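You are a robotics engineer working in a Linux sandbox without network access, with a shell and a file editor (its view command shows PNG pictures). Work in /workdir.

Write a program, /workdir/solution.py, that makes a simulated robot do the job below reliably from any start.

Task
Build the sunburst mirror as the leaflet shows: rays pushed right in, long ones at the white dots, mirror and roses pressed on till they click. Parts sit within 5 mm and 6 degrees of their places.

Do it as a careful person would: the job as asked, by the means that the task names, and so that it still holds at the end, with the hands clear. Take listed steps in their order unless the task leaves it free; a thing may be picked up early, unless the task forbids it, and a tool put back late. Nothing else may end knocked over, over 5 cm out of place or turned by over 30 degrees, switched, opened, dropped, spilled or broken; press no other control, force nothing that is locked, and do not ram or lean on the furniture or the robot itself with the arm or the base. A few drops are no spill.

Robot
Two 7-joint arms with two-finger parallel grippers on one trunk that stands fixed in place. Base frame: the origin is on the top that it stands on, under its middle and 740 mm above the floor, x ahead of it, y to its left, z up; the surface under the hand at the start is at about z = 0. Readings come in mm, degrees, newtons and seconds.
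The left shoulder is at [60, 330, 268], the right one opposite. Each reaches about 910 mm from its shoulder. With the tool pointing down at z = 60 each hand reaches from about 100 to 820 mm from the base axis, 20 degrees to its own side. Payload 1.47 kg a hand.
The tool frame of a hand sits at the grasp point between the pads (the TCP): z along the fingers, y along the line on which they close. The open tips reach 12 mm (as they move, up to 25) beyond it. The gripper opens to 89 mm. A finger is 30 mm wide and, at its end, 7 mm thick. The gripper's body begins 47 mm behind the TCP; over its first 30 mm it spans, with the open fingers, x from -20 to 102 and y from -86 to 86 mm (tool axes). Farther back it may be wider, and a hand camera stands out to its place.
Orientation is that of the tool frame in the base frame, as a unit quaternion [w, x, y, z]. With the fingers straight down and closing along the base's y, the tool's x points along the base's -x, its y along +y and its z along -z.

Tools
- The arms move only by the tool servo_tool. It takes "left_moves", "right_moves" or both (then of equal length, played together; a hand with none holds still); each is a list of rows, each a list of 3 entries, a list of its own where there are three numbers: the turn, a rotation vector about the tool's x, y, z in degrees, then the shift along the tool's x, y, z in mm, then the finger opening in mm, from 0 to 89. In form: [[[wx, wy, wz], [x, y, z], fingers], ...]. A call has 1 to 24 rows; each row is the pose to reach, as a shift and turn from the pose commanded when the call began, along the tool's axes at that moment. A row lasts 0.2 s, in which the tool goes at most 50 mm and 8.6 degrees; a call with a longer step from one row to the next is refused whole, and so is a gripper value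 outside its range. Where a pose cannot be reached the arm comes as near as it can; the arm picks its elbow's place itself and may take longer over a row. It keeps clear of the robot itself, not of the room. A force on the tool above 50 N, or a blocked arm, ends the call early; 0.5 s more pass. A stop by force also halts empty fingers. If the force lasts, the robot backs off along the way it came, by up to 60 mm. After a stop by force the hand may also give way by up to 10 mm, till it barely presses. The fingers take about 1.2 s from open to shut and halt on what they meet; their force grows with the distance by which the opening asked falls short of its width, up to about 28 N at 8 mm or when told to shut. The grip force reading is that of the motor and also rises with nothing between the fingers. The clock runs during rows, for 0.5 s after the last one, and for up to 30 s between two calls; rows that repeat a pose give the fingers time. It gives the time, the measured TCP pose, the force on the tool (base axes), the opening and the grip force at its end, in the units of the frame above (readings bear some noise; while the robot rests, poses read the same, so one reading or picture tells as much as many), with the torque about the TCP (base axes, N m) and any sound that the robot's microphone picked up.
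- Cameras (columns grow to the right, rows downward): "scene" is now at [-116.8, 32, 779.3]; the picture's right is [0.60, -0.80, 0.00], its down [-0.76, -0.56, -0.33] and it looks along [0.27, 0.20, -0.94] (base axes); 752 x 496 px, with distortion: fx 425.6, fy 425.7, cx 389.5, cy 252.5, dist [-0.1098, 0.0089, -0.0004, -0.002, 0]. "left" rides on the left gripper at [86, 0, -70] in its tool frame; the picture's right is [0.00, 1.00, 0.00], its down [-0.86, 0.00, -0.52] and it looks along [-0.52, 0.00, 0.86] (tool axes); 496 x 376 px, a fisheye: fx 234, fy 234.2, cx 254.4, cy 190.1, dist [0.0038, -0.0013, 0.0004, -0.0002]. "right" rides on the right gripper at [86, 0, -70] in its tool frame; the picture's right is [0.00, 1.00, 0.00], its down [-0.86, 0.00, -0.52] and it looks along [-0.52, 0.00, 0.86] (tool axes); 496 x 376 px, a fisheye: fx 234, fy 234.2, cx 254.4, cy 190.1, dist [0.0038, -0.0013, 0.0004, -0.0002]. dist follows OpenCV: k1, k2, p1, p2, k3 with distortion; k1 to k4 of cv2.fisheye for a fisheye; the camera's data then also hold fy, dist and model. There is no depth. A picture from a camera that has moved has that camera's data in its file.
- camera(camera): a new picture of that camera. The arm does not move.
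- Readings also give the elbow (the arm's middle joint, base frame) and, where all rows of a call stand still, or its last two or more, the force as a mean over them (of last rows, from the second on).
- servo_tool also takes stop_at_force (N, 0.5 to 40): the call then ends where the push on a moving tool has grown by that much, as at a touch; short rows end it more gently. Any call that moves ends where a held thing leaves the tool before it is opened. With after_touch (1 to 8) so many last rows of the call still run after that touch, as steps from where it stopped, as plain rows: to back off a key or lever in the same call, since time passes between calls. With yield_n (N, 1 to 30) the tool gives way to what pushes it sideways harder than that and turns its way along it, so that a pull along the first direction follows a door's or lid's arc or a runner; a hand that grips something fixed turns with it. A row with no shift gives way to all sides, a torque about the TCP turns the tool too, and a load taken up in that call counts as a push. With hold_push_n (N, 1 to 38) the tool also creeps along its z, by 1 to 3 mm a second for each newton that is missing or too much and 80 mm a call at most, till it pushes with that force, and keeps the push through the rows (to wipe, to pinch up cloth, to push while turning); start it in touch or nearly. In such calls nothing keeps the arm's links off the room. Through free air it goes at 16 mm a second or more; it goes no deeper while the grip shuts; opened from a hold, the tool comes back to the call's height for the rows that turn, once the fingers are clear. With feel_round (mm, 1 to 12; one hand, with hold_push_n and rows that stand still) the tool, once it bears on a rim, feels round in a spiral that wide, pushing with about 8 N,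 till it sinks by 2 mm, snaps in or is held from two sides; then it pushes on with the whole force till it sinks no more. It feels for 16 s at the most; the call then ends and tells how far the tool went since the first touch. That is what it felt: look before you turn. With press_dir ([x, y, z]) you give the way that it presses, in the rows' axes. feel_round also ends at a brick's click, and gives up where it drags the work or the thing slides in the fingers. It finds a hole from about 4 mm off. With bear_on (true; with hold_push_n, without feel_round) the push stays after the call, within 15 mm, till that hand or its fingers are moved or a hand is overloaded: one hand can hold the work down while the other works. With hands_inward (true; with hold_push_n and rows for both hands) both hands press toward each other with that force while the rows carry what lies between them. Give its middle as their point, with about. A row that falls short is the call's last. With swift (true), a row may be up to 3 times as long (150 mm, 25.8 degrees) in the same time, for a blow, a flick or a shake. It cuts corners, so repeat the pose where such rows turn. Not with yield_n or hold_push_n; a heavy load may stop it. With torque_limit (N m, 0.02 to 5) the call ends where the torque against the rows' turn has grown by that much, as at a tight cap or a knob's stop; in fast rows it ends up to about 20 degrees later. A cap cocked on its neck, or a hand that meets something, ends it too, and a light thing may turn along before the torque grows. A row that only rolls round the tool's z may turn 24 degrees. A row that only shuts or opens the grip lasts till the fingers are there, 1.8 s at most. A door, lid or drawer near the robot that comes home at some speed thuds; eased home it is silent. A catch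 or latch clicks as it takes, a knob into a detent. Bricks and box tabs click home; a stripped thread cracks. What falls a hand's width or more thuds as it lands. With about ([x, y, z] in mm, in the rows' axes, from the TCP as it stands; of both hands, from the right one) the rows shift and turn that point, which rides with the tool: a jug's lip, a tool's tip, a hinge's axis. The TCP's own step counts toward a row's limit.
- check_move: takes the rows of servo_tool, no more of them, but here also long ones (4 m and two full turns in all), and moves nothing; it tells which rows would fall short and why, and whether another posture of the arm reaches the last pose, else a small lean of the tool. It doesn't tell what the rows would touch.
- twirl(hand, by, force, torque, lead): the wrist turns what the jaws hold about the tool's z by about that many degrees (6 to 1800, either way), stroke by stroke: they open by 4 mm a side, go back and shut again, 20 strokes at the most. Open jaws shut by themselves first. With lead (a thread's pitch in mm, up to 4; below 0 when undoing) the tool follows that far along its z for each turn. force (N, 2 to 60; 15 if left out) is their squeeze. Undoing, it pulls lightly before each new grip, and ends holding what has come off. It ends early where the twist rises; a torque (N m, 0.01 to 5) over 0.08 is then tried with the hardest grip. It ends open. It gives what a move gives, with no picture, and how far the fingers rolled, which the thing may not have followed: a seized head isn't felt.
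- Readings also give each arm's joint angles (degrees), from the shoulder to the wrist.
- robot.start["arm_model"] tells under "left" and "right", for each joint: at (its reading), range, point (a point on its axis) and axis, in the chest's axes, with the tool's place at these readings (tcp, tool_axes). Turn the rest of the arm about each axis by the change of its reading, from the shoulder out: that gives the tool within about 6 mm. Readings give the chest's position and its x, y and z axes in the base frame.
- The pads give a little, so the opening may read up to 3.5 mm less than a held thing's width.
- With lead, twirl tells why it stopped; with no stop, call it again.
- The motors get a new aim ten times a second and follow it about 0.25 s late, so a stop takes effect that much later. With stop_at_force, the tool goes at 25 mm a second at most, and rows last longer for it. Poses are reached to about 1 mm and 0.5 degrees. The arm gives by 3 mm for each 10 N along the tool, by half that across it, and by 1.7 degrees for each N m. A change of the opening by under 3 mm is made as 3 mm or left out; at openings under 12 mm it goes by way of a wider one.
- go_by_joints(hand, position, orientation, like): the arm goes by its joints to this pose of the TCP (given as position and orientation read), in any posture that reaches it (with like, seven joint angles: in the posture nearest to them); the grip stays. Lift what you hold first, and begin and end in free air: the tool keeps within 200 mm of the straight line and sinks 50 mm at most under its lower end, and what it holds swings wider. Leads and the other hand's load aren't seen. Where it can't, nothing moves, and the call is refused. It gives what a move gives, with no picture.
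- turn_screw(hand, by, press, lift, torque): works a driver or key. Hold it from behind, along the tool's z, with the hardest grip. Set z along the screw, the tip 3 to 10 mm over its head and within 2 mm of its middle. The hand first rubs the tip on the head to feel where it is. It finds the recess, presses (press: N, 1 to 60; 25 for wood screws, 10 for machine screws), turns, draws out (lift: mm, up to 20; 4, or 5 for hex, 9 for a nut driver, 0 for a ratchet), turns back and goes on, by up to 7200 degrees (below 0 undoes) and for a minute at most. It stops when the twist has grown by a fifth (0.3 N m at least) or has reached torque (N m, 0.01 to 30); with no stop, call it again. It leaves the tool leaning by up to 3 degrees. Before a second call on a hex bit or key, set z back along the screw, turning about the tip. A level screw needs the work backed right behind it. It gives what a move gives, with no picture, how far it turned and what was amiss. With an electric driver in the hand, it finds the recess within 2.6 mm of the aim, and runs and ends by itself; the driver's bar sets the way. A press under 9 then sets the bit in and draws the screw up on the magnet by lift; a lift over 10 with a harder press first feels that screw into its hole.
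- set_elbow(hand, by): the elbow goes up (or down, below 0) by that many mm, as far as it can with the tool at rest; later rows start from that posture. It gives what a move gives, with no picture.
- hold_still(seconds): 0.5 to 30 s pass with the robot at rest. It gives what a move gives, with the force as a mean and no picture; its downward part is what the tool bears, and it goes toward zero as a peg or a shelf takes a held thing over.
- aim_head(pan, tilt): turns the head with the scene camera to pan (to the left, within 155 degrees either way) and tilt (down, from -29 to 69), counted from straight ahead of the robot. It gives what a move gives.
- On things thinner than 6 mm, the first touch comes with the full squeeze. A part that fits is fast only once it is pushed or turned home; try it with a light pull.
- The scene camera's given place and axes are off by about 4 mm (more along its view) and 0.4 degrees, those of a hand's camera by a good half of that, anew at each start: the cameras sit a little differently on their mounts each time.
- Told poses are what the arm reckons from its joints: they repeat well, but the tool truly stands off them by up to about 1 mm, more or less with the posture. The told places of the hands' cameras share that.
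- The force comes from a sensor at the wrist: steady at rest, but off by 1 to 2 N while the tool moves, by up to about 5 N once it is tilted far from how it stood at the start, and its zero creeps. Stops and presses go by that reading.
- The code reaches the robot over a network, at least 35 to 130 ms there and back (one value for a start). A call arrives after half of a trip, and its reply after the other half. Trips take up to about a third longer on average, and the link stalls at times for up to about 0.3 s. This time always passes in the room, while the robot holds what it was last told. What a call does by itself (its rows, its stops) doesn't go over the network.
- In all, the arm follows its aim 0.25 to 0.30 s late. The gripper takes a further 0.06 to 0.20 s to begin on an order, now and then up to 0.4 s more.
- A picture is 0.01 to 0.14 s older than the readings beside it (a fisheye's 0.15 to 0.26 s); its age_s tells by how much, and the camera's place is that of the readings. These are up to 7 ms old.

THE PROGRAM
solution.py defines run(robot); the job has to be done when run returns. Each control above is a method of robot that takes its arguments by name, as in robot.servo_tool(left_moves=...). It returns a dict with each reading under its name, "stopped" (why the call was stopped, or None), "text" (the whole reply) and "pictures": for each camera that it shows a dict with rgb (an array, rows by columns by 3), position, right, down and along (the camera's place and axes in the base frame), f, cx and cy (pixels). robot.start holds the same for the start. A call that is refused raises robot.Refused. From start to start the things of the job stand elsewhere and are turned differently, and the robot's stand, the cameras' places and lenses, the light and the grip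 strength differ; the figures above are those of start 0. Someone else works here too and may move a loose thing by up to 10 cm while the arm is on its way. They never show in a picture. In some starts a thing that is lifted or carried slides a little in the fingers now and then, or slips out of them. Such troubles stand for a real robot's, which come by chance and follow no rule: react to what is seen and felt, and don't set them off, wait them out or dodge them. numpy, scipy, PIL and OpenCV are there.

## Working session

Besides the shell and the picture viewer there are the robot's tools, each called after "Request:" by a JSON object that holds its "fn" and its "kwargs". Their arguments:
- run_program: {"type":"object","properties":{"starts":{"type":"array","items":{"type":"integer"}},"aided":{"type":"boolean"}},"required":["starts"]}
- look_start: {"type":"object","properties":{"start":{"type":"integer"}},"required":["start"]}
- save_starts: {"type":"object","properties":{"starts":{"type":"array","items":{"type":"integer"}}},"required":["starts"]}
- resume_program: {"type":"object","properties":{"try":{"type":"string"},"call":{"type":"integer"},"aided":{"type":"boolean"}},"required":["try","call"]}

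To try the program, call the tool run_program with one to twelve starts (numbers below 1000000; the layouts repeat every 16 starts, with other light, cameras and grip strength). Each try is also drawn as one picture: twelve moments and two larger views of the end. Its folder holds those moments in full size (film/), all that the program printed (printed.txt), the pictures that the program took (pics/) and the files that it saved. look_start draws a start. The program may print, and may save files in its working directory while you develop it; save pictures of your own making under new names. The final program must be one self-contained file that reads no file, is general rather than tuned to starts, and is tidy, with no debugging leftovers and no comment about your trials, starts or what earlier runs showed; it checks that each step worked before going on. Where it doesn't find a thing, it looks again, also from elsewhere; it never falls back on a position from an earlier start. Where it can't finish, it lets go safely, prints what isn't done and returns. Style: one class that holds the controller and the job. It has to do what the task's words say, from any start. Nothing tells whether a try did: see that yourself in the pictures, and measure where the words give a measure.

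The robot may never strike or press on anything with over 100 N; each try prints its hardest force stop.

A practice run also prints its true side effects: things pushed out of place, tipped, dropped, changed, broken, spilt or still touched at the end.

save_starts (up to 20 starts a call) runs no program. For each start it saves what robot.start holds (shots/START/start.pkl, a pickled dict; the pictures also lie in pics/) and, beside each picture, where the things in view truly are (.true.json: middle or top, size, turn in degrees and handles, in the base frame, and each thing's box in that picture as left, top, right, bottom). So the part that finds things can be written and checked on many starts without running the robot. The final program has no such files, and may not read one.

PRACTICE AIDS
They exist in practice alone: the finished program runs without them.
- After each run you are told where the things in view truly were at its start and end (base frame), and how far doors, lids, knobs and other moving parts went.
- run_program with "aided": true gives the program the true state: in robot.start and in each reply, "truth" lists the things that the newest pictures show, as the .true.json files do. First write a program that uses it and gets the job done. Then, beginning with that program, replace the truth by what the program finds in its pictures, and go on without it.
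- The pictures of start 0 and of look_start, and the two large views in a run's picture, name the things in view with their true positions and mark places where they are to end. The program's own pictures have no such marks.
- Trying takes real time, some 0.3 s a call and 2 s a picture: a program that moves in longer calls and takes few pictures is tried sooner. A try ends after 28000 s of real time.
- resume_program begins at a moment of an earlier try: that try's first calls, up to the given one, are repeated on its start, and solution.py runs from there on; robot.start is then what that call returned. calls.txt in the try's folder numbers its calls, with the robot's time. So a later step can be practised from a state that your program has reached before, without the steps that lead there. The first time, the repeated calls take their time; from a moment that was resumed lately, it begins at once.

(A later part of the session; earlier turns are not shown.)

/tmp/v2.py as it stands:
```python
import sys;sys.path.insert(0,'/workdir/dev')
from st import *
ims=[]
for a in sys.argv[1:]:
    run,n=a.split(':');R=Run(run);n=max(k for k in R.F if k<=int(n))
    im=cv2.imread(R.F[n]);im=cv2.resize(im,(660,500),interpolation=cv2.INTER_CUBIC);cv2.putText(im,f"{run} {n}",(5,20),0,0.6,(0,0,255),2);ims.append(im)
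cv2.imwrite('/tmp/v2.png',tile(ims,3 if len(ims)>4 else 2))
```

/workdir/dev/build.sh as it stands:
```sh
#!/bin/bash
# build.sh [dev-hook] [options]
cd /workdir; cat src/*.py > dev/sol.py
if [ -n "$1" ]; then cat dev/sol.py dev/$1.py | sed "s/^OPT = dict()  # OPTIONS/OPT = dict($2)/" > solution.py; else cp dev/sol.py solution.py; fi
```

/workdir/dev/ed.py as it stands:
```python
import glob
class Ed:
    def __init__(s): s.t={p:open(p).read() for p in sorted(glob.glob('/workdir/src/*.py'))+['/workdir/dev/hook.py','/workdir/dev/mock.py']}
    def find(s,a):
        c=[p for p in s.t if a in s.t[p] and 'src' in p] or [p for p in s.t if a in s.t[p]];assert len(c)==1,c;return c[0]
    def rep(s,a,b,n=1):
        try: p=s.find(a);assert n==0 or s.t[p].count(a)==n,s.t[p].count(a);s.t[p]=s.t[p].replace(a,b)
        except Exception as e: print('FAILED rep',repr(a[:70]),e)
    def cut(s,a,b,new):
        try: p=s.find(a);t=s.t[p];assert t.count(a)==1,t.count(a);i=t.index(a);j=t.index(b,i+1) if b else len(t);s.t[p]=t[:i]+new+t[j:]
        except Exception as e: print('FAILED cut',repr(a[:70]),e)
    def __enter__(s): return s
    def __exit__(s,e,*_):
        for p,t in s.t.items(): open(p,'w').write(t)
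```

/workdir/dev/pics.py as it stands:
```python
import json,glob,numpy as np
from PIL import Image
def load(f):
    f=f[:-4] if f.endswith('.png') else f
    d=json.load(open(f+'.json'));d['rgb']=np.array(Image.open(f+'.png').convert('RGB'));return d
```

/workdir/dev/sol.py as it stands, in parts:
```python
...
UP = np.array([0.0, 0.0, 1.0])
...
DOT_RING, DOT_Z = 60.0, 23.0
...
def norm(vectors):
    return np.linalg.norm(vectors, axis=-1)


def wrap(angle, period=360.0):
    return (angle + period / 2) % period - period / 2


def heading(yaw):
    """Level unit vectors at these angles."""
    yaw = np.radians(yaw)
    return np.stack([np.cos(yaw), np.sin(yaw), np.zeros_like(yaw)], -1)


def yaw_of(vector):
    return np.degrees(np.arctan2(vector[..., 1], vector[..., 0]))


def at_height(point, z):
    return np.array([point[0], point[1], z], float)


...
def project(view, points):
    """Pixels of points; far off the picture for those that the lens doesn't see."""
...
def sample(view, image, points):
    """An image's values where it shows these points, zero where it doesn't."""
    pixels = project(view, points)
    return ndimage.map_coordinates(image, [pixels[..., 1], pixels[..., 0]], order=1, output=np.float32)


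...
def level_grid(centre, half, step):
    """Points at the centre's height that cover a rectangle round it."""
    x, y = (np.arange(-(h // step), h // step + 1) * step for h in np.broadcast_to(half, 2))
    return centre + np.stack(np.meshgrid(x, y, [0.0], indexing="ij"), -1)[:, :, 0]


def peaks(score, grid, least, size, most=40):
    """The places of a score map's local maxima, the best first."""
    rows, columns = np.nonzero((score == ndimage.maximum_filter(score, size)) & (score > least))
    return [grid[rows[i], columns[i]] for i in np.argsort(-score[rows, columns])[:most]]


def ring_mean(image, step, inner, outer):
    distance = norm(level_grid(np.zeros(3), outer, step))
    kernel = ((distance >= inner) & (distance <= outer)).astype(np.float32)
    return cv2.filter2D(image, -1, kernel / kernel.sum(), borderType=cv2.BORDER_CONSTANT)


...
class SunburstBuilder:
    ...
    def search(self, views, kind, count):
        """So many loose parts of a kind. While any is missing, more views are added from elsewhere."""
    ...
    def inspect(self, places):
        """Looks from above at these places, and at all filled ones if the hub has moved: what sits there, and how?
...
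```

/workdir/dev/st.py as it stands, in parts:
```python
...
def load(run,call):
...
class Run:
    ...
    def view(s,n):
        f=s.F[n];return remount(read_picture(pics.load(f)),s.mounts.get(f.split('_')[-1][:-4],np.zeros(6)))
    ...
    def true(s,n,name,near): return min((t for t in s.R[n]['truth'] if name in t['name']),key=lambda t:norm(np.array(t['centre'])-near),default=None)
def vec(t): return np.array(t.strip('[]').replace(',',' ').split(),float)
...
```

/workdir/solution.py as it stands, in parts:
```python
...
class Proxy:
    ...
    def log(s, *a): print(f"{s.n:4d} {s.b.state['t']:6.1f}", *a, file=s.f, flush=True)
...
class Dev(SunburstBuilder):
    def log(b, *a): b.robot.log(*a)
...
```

```bash
cd /workdir; cat > /tmp/pu.py <<'EOF'
import sys;sys.path.insert(0,'/workdir/dev')
from st import *
for d in sorted(glob.glob('/workdir/runs/'+sys.argv[1]+'_*')):
    L=open(d+'/log.txt',errors='ignore').read().splitlines();out=[];cur=None;prev={};mv=0
    for l in L:
        m=re.search(r'(FIT|PUSH) (long|short) (\d+)',l)
        if m: cur=(m[1],m[2][0]+m[3]);mv=0
        if 'SETHUB' in l: out.append('|HUB|');cur=None
        m=re.search(r'moved ([\d.]+) n',l)
        if m: mv=max(mv,float(m[1]))
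        if ' inspect ' in l:
            now={a:(g,t) for a,g,t in re.findall(r'(\w\d+):([-\d./]+)\(([-\d.]+),',l)}
            if cur and cur[1] in now:
                g,t=now[cur[1]]
                out.append(f"{cur[1]}={g}({t})" if cur[0]=='FIT' else f"P:{cur[1]} {'%s(%s)'%prev.get(cur[1],('?','?'))}>{g}({t})")
                if mv>3: out[-1]+=f'm{mv:.0f}'
            prev=now;cur=None
    if d.split('start')[1] in sys.argv[2:]: print(d[-8:],' '.join(out))
EOF
dev/py /tmp/pu.py 027 22 26 27 16 24 28
```

```text
_start16 |HUB| l0=3.4(3.5)m5 P:l0 3.4(3.5)>0.2(0.5) l60=-0.6(-0.5) l120=-0.1(0.7) l180=-0.5(-0.5) l240=-0.5(-0.1) l300=-0.1(0.5) s30=0.3(-0.1) s90=0.4(0.0) s150=1.3(0.1) s210=1.0(0.1) s270=1.3(1.0) s330=8.0(8.1)m7 P:l300 4.6(5.3)>0.4(1.4) P:l0 3.2/-2(2.5)>-0.8(-0.4) P:s330 8.5(8.1)>0.6(0.1) P:s270 4.3/2(4.2)>0.4(0.1)
_start22 |HUB| l0=0.5(1.2) l60=0.4(0.7) l120=-0.1(0.9) l180=-0.1(0.3) l240=-0.5(0.6) l300=0.1(0.9) s30=6.2(6.2)m8 P:l60 5.7/-3(6.7)>-0.1(0.6) P:l0 7.8(7.0)>-0.7(-0.6) P:s30 7.2(6.2)>0.5(0.1) s90=10.4(9.9)m10 P:l60 9.3/2(9.5)>-0.1(0.5) P:l120 9.7/-4(9.7)>-0.5(0.2) P:s90 11.0(9.9)>2.4(2.0)m4 P:s30 5.0(4.2)>0.3(0.8) s150=0.7(1.0) s210=0.6(0.6) |HUB| P:l120 4.4(5.0)>-0.2(0.3) P:l60 4.7(3.7)>-0.6(-0.3) P:s150 4.0(3.2)>0.0(0.1) s270=-0.1(0.1) s330=0.5(0.1) P:l0 2.3/2(3.4)>0.2(1.2) P:s30 4.6(4.2)>0.3(-0.7)
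_start24 |HUB| l0=0.6(0.3) l60=21.1/2(21.5)m24 P:l0 6.6/4(6.1)>0.5(0.6) l60=0.8(1.2) |HUB| P:l0 3.5(3.6)>-0.1(0.2) l120=0.6(0.8) l180=0.7(0.9) l240=0.8(1.4) l300=1.2(0.8) |HUB| P:l120 3.4(4.1)>-0.1(0.7) P:l60 3.8/-3(2.7)>-0.3(0.1) s270=6.7(5.6)m8 P:l300 8.2/-3(8.2)>-0.1(0.7) P:l240 8.0(7.3)>0.1(-0.3) P:l0 2.7/-3(2.8)>0.7(0.3) P:s270 8.5(7.8)>0.8(0.0) |HUB| s30=1.1(0.5) s90=0.6(0.2) s150=0.2(-0.8) s210=0.8(0.5) s330=1.1(0.7) P:l0 2.5/-2(2.3)>-0.1(0.3) P:l300 3.6/-2(3.8)>0.5(1.3) P:s270 3.7/-2(3.0)>0.9(-0.3) P:l240 3.1/-2(3.0)>0.3(0.5) P:s210 3.6(2.1)>0.5(0.3) P:l180 2.5/3(2.9)>1.1(1.2)m4 P:l240 4.2(3.3)>0.0(-0.2) P:s270 4.2(3.0)>1.0(0.2) P:l300 2.8/-2(3.8)>-0.2(0.3)
_start26 |HUB| |HUB| l0=-0.3(0.7) l60=0.7(0.9) l120=0.6/-2(0.8) l180=0.4(1.4) l240=-0.3(0.2) l300=0.7(0.2) s30=-0.0(-0.2) s90=0.4/-2(-0.1) s150=2.7(1.0) P:s150 2.7(1.0)>1.0(0.7) s210=0.4(0.5) s270=1.3(0.6) s330=0.3(0.3) P:l180 4.9/-2(6.3)>0.8(1.4) P:l120 5.8/-2(5.0)>-1.2/-2(0.9) P:s90 2.8/-2(2.7)>0.4(-0.1) P:l60 3.5(3.1)>0.8(-0.8) P:s150 3.7(2.0)>1.0(0.0) P:s90 3.6(3.4)>0.3/-2(-0.1) P:l120 3.4(4.3)>0.5/-2(1.2) P:l180 3.0(3.5)>1.4(2.1)
_start27 |HUB| l0=1.0(1.5) l60=0.4(1.4) l120=0.4(1.3) l180=0.4(1.5)m3 l240=-0.1(0.0) l300=-0.2(0.5) s30=1.2(0.8) s90=0.9(1.0) s150=3.7(3.3)m6 P:l120 6.5(7.2)>0.0(0.2) P:s90 4.2(3.0)>0.1(0.0) P:s150 3.6(3.8)>0.9(0.6) s210=0.5(0.4) s270=-0.4(0.0) P:l60 3.0/2(3.4)>1.0(1.3) s330=0.8(-0.3) P:l60 3.9/2(4.0)>-0.0(0.0) P:l120 3.5(4.5)>-0.4(-0.3) P:s90 4.7(4.0)>0.3(0.0)
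_start28 |HUB| l0=-0.6(0.1) l60=1.0(1.0) l120=-0.5(0.2) l180=-0.7(0.4) l240=-0.7(1.0) l300=0.0(0.9) s30=0.0(-0.0) s90=0.1(0.1) s150=0.6(-0.1) s210=0.4(0.1) s270=0.1(0.7) s330=1.6(2.2)m3 P:l0 3.0/2(4.2)>0.3(0.1) P:l300 2.6/3(1.6)>-0.5(0.0) P:l60 3.5(3.6)>0.3(0.7) P:l240 -0.5/3(0.2)>-0.4(0.7) P:s330 3.8(3.4)>-0.1(0.7)
```

```bash
cd /workdir; cat > /tmp/fd.py <<'EOF'
import sys;sys.path.insert(0,'/workdir/dev')
from st import *
np.set_printoptions(precision=1)
E=collections.defaultdict(list)
for d in sorted(glob.glob('/workdir/runs/'+sys.argv[1]+'_*')):
    L=open(d+'/log.txt',errors='ignore').read().splitlines();cur=None;prev={}
    for l in L:
        m=re.search(r'(FIT|PUSH) (long|short) (\d+)',l)
        if m: cur=m[2][0]+m[3]
        if ' inspect ' in l:
            now={a:(float(g.split('/')[0]),float(t)) for a,g,t in re.findall(r'([ls]\d+):([-\d./]+)\(([-\d.]+),',l)}
            for a,(g,t) in now.items():
                if a==cur or a in prev and prev[a][0]!=g: E[a[0],a==cur].append(g-t)
            prev=now;cur=None
    a=pickle.load(open(d+'/replies.pkl','rb'))
    T=[o['truth'] for n,_,o in a if o.get('truth') and sum('ray' == t['name'][-3:] for t in o['truth'])==12 and any('hub' in t['name'] for t in o['truth'])]
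    if not T: continue
    T=T[-1];H=[t for t in T if 'hub' in t['name']][0];h=np.array(H['centre']);dev=[]
    for t in T:
        if t['name'][-3:]=='ray':
            lg='long' in t['name'];y=yaw_of(t['centre']-h);y0=y-wrap(y-H['yaw']-(0 if lg else 30),60)
            dev.append((round(float(norm(t['centre']-at_height(h+(124.5 if lg else 97)*heading(y0),12.3))),1),round(float(np.hypot(wrap(t['yaw']-y0),np.degrees(np.arctan((12.3-t['centre'][2])/(70 if lg else 42))))),1)))
    print(d[-8:],sorted(x[0] for x in dev)[-4:],sorted(x[1] for x in dev)[-3:])
for k,e in E.items(): print(k,len(e),np.percentile(e,[1,10,50,90,99]),np.std(e).round(2))
EOF
dev/py /tmp/fd.py 027; grep -n "FIT short 90" -A32 runs/027_start22/log.txt | sed 's/  */ /g' | cut -c1-150 | head -34
```

```text
_start14 [2.4, 2.5, 2.6, 3.1] [3.1, 3.3, 3.7]
_start16 [2.6, 2.7, 2.7, 2.8] [3.3, 3.3, 3.3]
_start20 [2.8, 2.9, 2.9, 2.9] [3.1, 3.3, 3.3]
_start21 [2.7, 3.1, 3.2, 3.3] [3.3, 3.7, 3.7]
_start22 [2.6, 2.8, 3.3, 3.5] [3.3, 3.7, 3.7]
_start24 [2.6, 2.7, 3.0, 3.5] [3.3, 3.3, 3.7]
_start26 [3.1, 3.2, 3.3, 3.9] [3.3, 3.7, 3.7]
_start27 [2.4, 2.4, 3.0, 3.2] [3.3, 3.7, 3.7]
_start28 [3.1, 3.2, 3.4, 3.7] [3.3, 3.7, 3.7]
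_start29 [3.1, 3.3, 3.6, 3.7] [3.3, 3.7, 3.7]
_start31 [527.0, 532.5, 540.3, 551.8] [91.3, 91.3, 93.4]
7_start8 [2.7, 2.7, 3.0, 3.6] [3.3, 3.3, 3.3]
('l', True) 118 [-1.7 -1.1 -0.5 0 0.5] 0.52
('l', False) 743 [-1.6 -0.9 0.1 1 1.8] 0.75
('s', True) 89 [-0.8 -0.4 0.3 1 1.7] 0.54
('s', False) 576 [-1 -0.3 0.4 1.1 1.7] 0.59
193: 434 828.0 FIT short 90
194- 434 828.0 take short left [-156. 620. 6.2] [0, 0, 0, 0] 20
195- 437 832.8 part short [-155.6 618.8 6.1] moved 1.6 mf-1.3 err [ 1.4 -2.2] -0.5 z6.0 tilt2
196- 442 838.6 inhand short [ 1.4 0.5 -0.8] tilt 9 w 8.3 27.9
197- 444 843.8 hub [ 49.5 769.9] 28.4 moved 0.7 n6 mf0.37 err [ 1.5 -2.1] 0.4 z16.0 tilt0
198- 444 843.8 sits short 0 True [53.8 0. 20.3] [0.6 0. 0. ]
199- 445 843.8 inhand short [-0.6 0.6 -0.5] tilt 8 w 8.3 27.8
200- 446 849.2 feel [ -4.4 869.8 49.2] [ 0.4 0.4 -0.1] [0.08, 0.03, 0.0]
201- 447 850.6 feel [ -4.6 869.8 48.3] [ 0.2 0.4 -0.1] [0.17, 0.19, 0.01]
202- 448 852.0 feel [ -4.4 869.9 47.1] [ 0.4 0.5 -0.4] [0.28, 0.3, 0.04]
203- 449 853.4 feel [ -4.3 869.9 47.1] [0.5 0.5 0.5] [0.27, 0.33, 0.09]
204- 450 854.8 feel [ -4.4 870.1 46.5] [0.4 0.7 0.8] [-0.01, -0.04, -0.78]
205- 450 854.8 touch 0.0
206- 459 869.0 SQUARE 8.3 8.1
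207- 460 870.4 feel [ -4.7 870.7 33.3] [ 0.2 0.1 -0.5] [0.17, -0.1, -0.11]
208- 462 873.8 feel [ -1.8 866. 33. ] [ 0.2 0.7 -0.1] [0.26, 0.24, 0.13]
209- 463 875.2 feel [ -1.9 866. 33. ] [0.1 0.7 0.5] [0.31, 0.27, 0.16]
210- 464 876.6 feel [ -1.9 865.9 32.3] [0.1 0.6 0.5] [0.19, 0.41, -0.77]
211- 465 879.2 feel-end [-1.18, 0.33, -2.5]
212- 470 888.2 hub [ 54.4 761.2] 28.43 moved 10.0 n6 mf0.25 err [ 0.4 -1.8] 0.4 z16.0 tilt0
213- 470 888.2 judge long 60 (True, np.False_, np.float64(9.356757771461952)) (np.float64(9.356757771461952), np.float64(2.3945599983367614))
214- 471 888.2 !! posture [-75.1 0.6 -7.3 115.9 0.1 63.5 -54. ] [-49.6, 0.7, -32.8, 115.9, 0.3, 63.6, -54.2]
215- 472 891.3 hub [ 53.8 760.6] 28.5 moved 1.0 n6 mf0.28 err [-0.2 -2.4] 0.5 z16.0 tilt0
216- 472 891.3 judge long 60 (True, np.False_, np.float64(9.62004438027179)) (np.float64(9.62004438027179), np.float64(2.4186122724465444))
217- 474 893.7 hub [ 54.1 760.9] 28.39 moved 0.6 n6 mf0.32 err [ 0.1 -2.1] 0.4 z16.0 tilt0
218- 474 893.7 judge long 60 (True, np.False_, np.float64(9.311657369476062)) (np.float64(9.311657369476062), np.float64(2.25605365743524))
219- 474 893.7 judge long 120 (True, np.False_, np.float64(9.93653254405963)) (np.float64(9.93653254405963), np.float64(-3.204141035384857))
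220- 476 896.3 hub [ 53.7 761.4] 28.34 moved 0.6 n5 mf0.49 err [-0.3 -1.6] 0.3 z16.0 tilt0
221- 476 896.3 judge long 120 (True, np.False_, np.float64(9.153963473506392)) (np.float64(9.153963473506392), np.float64(-2.9290007463529624))
222- 479 900.9 hub [ 53.1 760.8] 28.55 moved 1.0 n5 mf0.14 err [-0.9 -2.2] 0.5 z16.0 tilt0
223- 479 900.9 inspect l0:-0.3/3(0.4,11) l60:9.3/2(9.5,11) l120:9.2/-3(10.6,11) l180:0.0/-2(1.2,11) l240:-1.0(0.6,11) l300:0.5/2(0.2,11) s30:2.7/2(1.6
224- 479 900.9 PUSH long 60 9.3
225- 482 905.4 hub [ 53.5 760.6] 28.55 moved 0.5 n6 mf0.17 err [-0.5 -2.4] 0.6 z16.0 tilt0
```

```bash
cd /workdir; dev/py /tmp/v2.py 027_start31:240 027_start31:303 027_start31:338 027_start31:399 027_start31:424 027_start31:480; cat > /tmp/p6.py <<'EOF'
import sys;sys.path.insert(0,'/workdir/dev')
from st import *
R=Run('027_start31')
for n in (200,240,303,338,399,424,479):
    print(n,[t for t in R.R[n]['truth'] if 'hub' in t['name']])
EOF
dev/py /tmp/p6.py
```

```text
200 [{'name': 'sunburst hub', 'centre': [302.0, -558.0, 37.0], 'size': [132.0, 132.0, 33.0], 'yaw': -85.0, 'tilt': 19, 'foot_top_z': [-9.0, 83.0]}]
240 [{'name': 'sunburst hub', 'centre': [302.0, -558.0, 37.0], 'size': [132.0, 132.0, 33.0], 'yaw': -85.0, 'tilt': 19, 'foot_top_z': [-9.0, 83.0]}]
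303 [{'name': 'sunburst hub', 'centre': [306.0, -558.0, 37.0], 'size': [132.0, 132.0, 33.0], 'yaw': -88.0, 'tilt': 19, 'foot_top_z': [-9.0, 82.0]}]
338 [{'name': 'sunburst hub', 'centre': [308.0, -558.0, 36.0], 'size': [132.0, 132.0, 33.0], 'yaw': -90.0, 'tilt': 18, 'foot_top_z': [-8.0, 80.0]}]
399 [{'name': 'sunburst hub', 'centre': [310.0, -558.0, 36.0], 'size': [132.0, 132.0, 33.0], 'yaw': -93.0, 'tilt': 14, 'foot_top_z': [-2.0, 75.0]}]
424 [{'name': 'sunburst hub', 'centre': [310.0, -558.0, 36.0], 'size': [132.0, 132.0, 33.0], 'yaw': -93.0, 'tilt': 14, 'foot_top_z': [-2.0, 75.0]}]
479 [{'name': 'sunburst hub', 'centre': [310.0, -558.0, 36.0], 'size': [132.0, 132.0, 33.0], 'yaw': -93.0, 'tilt': 14, 'foot_top_z': [-2.0, 75.0]}]
```

View /tmp/v2.png

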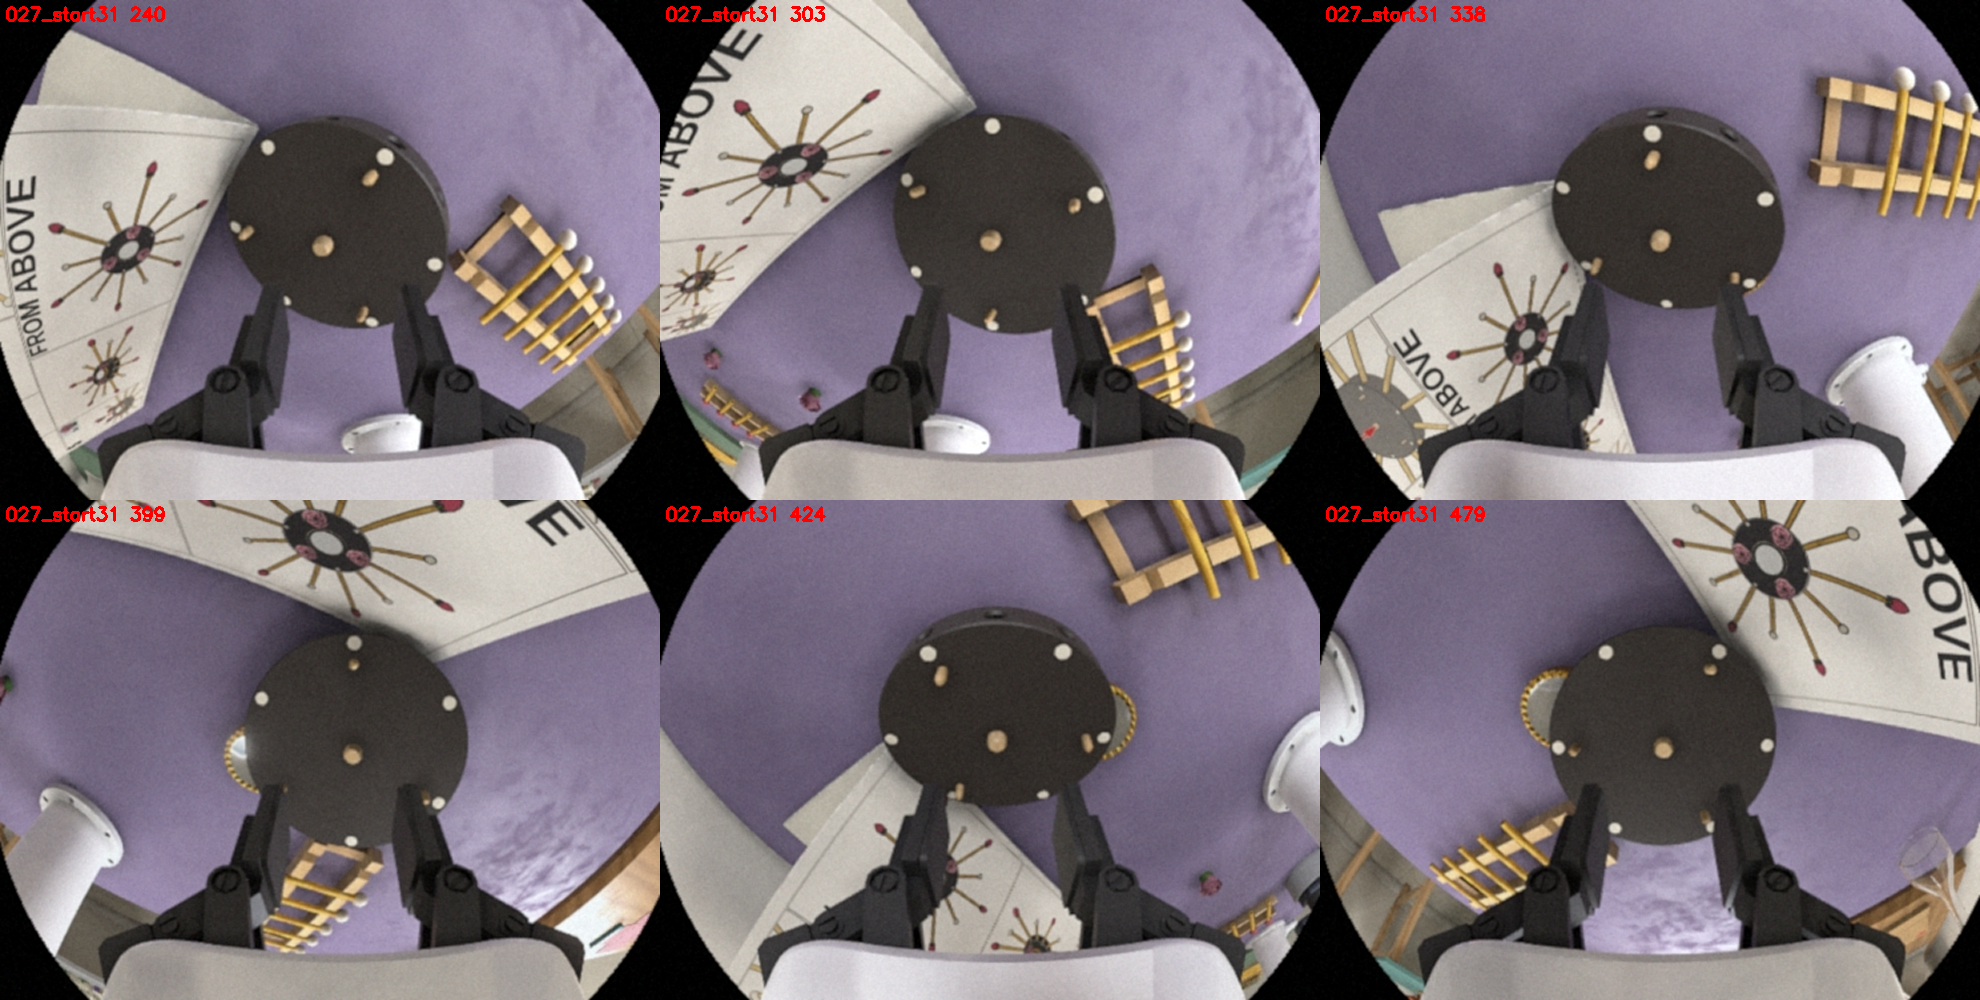

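```bash
cd /workdir; cat > /tmp/e6.py <<'EOF'
import sys;sys.path.insert(0,'/workdir/dev')
from ed import Ed
with Ed() as e:
    e.rep('glare=0.2,','glare=0.6,')
    e.rep("def peg_angles(view, hub):",'''def measure_lean(view, known):
    """The full pose of a bare hub that has come to lie on something; None if it doesn't show so."""
    grid = level_grid(at_height(known.at, DOT_Z + 10), 110, 0.5)
    light, dark, yellow = (sample(view, image, grid) for image in (view.light, view.dark, view.yellow))
    bright = ring_mean(light, 0.5, 0, 2.5) - ring_mean(light, 0.5, 5.5, 7)
    bright *= (ring_mean(dark, 0.5, 6, 14) > 0.4) & (ring_mean(yellow, 0.5, 0, 2.5) < 0.2)
    spots = project(view, np.reshape(peaks(bright, grid, 0.4, 21, most=9), (-1, 3)))
    if len(spots) < 4:
        return None

    def lean(pose):
        return Rotation.from_rotvec((*pose[3:5], 0), degrees=True).as_matrix()

    def misses(pose):
        dots = DOT_RING * heading(pose[5] + np.arange(0, 360, 60)) + DOT_Z * UP
        offsets = project(view, pose[:3] + dots @ lean(pose).T)[:, None] - spots
        return offsets[np.arange(6), norm(offsets).argmin(1)].ravel()

    def refined(pose):
        for scale in (10, 3, 0.7):
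            fit = least_squares(misses, pose, loss="cauchy", f_scale=scale)
            pose = fit.x
        return fit

    best = min((refined([*known.at[:2], z, 0, 0, yaw]) for z in (0, 20) for yaw in range(0, 60, 10)),
               key=lambda fit: fit.cost)
    at, tilt = best.x[:3], norm(best.x[3:5])
    if (norm(best.fun.reshape(6, 2)) < 1.2).sum() < 4 or at[2] + tilt < 10 or not 3 < at[2] < 50:
        return None
    return Record(at=at, yaw=known.yaw + wrap(best.x[5] - known.yaw, 60), lean=lean(best.x))


def peg_angles(view, hub):''')
EOF
dev/py /tmp/e6.py; dev/build.sh; cat > /tmp/p7.py <<'EOF'
import sys;sys.path.insert(0,'/workdir/dev')
from st import *
import sol,inspect
src=inspect.getsource(sol.measure_lean).replace("    if (norm(best.fun","    return best.x,np.sort(norm(best.fun.reshape(6,2))),len(spots)\n    if (norm(best.fun");exec(src,vars(sol))
np.set_printoptions(precision=1)
flat=[]
for d in sorted(glob.glob('/workdir/runs/02[237]_*')):
    try: R=Run(d.split('/')[-1])
    except Exception: continue
    fitted=False
    for n,l in R.L:
        fitted|=l.startswith('FIT')
        m=re.match(r'take hub \w+ \[(.*?)\]',l)
        if m and not fitted:
            k=min((k for k in R.F if k>n),default=None)
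            if not k: continue
            H=R.true(k,'hub',vec(m[1]))
            if not H or norm((H['centre']-vec(m[1]))[:2])>40: continue
            t=time.time();r=sol.measure_lean(R.view(k),Record(at=vec(m[1]),yaw=0))
            if r is None: print(d[-11:],k,'none');continue
            x=r[0];c=x[:3]+Rotation.from_rotvec((*x[3:5],0),degrees=True).apply(16.5*UP)
            if H['tilt']>0 or r[1][3]>1.2 or x[2]+norm(x[3:5])>5: print(d[-11:],k,H['tilt'],round(norm(x[3:5]),1),c-H['centre'],r[1],r[2],round(time.time()-t,1))
            else: flat.append((x[2],norm(x[3:5]),r[1][3],r[1][4]))
print(len(flat),np.percentile(flat,[0,50,100],axis=0))
EOF
dev/py /tmp/p7.py; grep -A14 "TROUBLE a part (rose)" runs/027_start21/log.txt | sed 's/  */ /g' | cut -c1-150
```

```text
027_start31 240 19 19.0 [-0.3 0.2 0.4] [0.2 0.3 0.3 0.5 1.1 1.4] 8 0.3
027_start31 242 19 101.3 [-617170.5 216049.5 -2504220.5] [0 0 0 0 0 0] 7 0.3
027_start31 303 19 18.1 [-0.8 0.4 -0.6] [0.2 0.2 0.4 0.5 0.7 3.1] 7 0.3
027_start31 305 19 18.6 [-0.1 0.4 -0.3] [0.1 0.2 0.2 0.3 0.3 0.3] 9 0.3
027_start31 338 18 17.7 [-0.5 0.9 -0.6] [0.2 0.2 0.3 0.3 0.5 2 ] 9 0.3
027_start31 399 14 14.4 [-0.5 0.6 0.4] [0.1 0.1 0.2 0.3 0.6 46.2] 9 0.4
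027_start31 424 14 14.5 [-0.3 0.3 0.2] [0.1 0.1 0.2 0.3 0.3 0.9] 9 0.3
027_start31 479 14 228.4 [-663076.4 -1748420 -1822957 ] [0 0 0 0 0 0] 9 0.3
45 [[-1.5 0 0.1 0.2]
 [-0.4 0.3 0.2 0.3]
 [0.6 0.8 0.4 0.5]]
 659 1194.9 TROUBLE a part (rose) slipped out of the fingers
 659 1194.9 explore
 689 1239.5 hub [ 210.4 -683.7] 16.61 moved 4.2 n5 mf0.29 err [1.4 0.3] -0.4 z16.0 tilt0
 691 1245.2 hub [ 209.9 -683.6] 16.46 moved 0.6 n5 mf0.16 err [0.9 0.4] -0.5 z16.0 tilt0
 693 1248.9 hub [ 210. -683.8] 16.58 moved 0.3 n5 mf0.38 err [1. 0.2] -0.4 z16.0 tilt0
 693 1248.9 inspect l0:0.1(0.5,11) l60:1.0(1.9,11) l120:-0.1(1.4,11) l180:0.3(0.5,11) l240:1.0/-2(0.7,11) l300:0.4(-0.7,11) s30:2.1(2.1,10) s90:0.5(0.
 693 1248.9 scene [ 272.3 -196. 0. ] [357.8 704.3] [ 360. -306.3 0. ] 0 [(array([ 481.5, -782.8, 0. ]), 37.0)] ['long', 'short'] rr
 693 1248.9 FIT rose 120
 693 1248.9 take rose right [302.3 -42. 0. ] [30, 0, 0, 0] 21
 698 1259.4 part rose [304.8 -37.6 0. ] moved 5.1 mf0.0 err [8.8 4.4] 1.0 z15.0 tilt63
 702 1265.8 grip 28 32.0 10.4
 703 1265.8 inhand rose [-9.8 0.6 -1.4] tilt 63 w 32.0 10.1
 709 1275.9 hub [ 210.8 -682.3] 16.35 moved 2.0 n5 mf0.13 err [1.8 1.7] -0.7 z16.0 tilt0
 709 1275.9 sits rose 30 True [ 0.2 -0. 27.5] [0. 0. 0.]
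 711 1280.7 feel [ 175.5 -649.2 61.9] [ 0.2 0.3 -0. ] [0.03, -0.51, -0.05]
```

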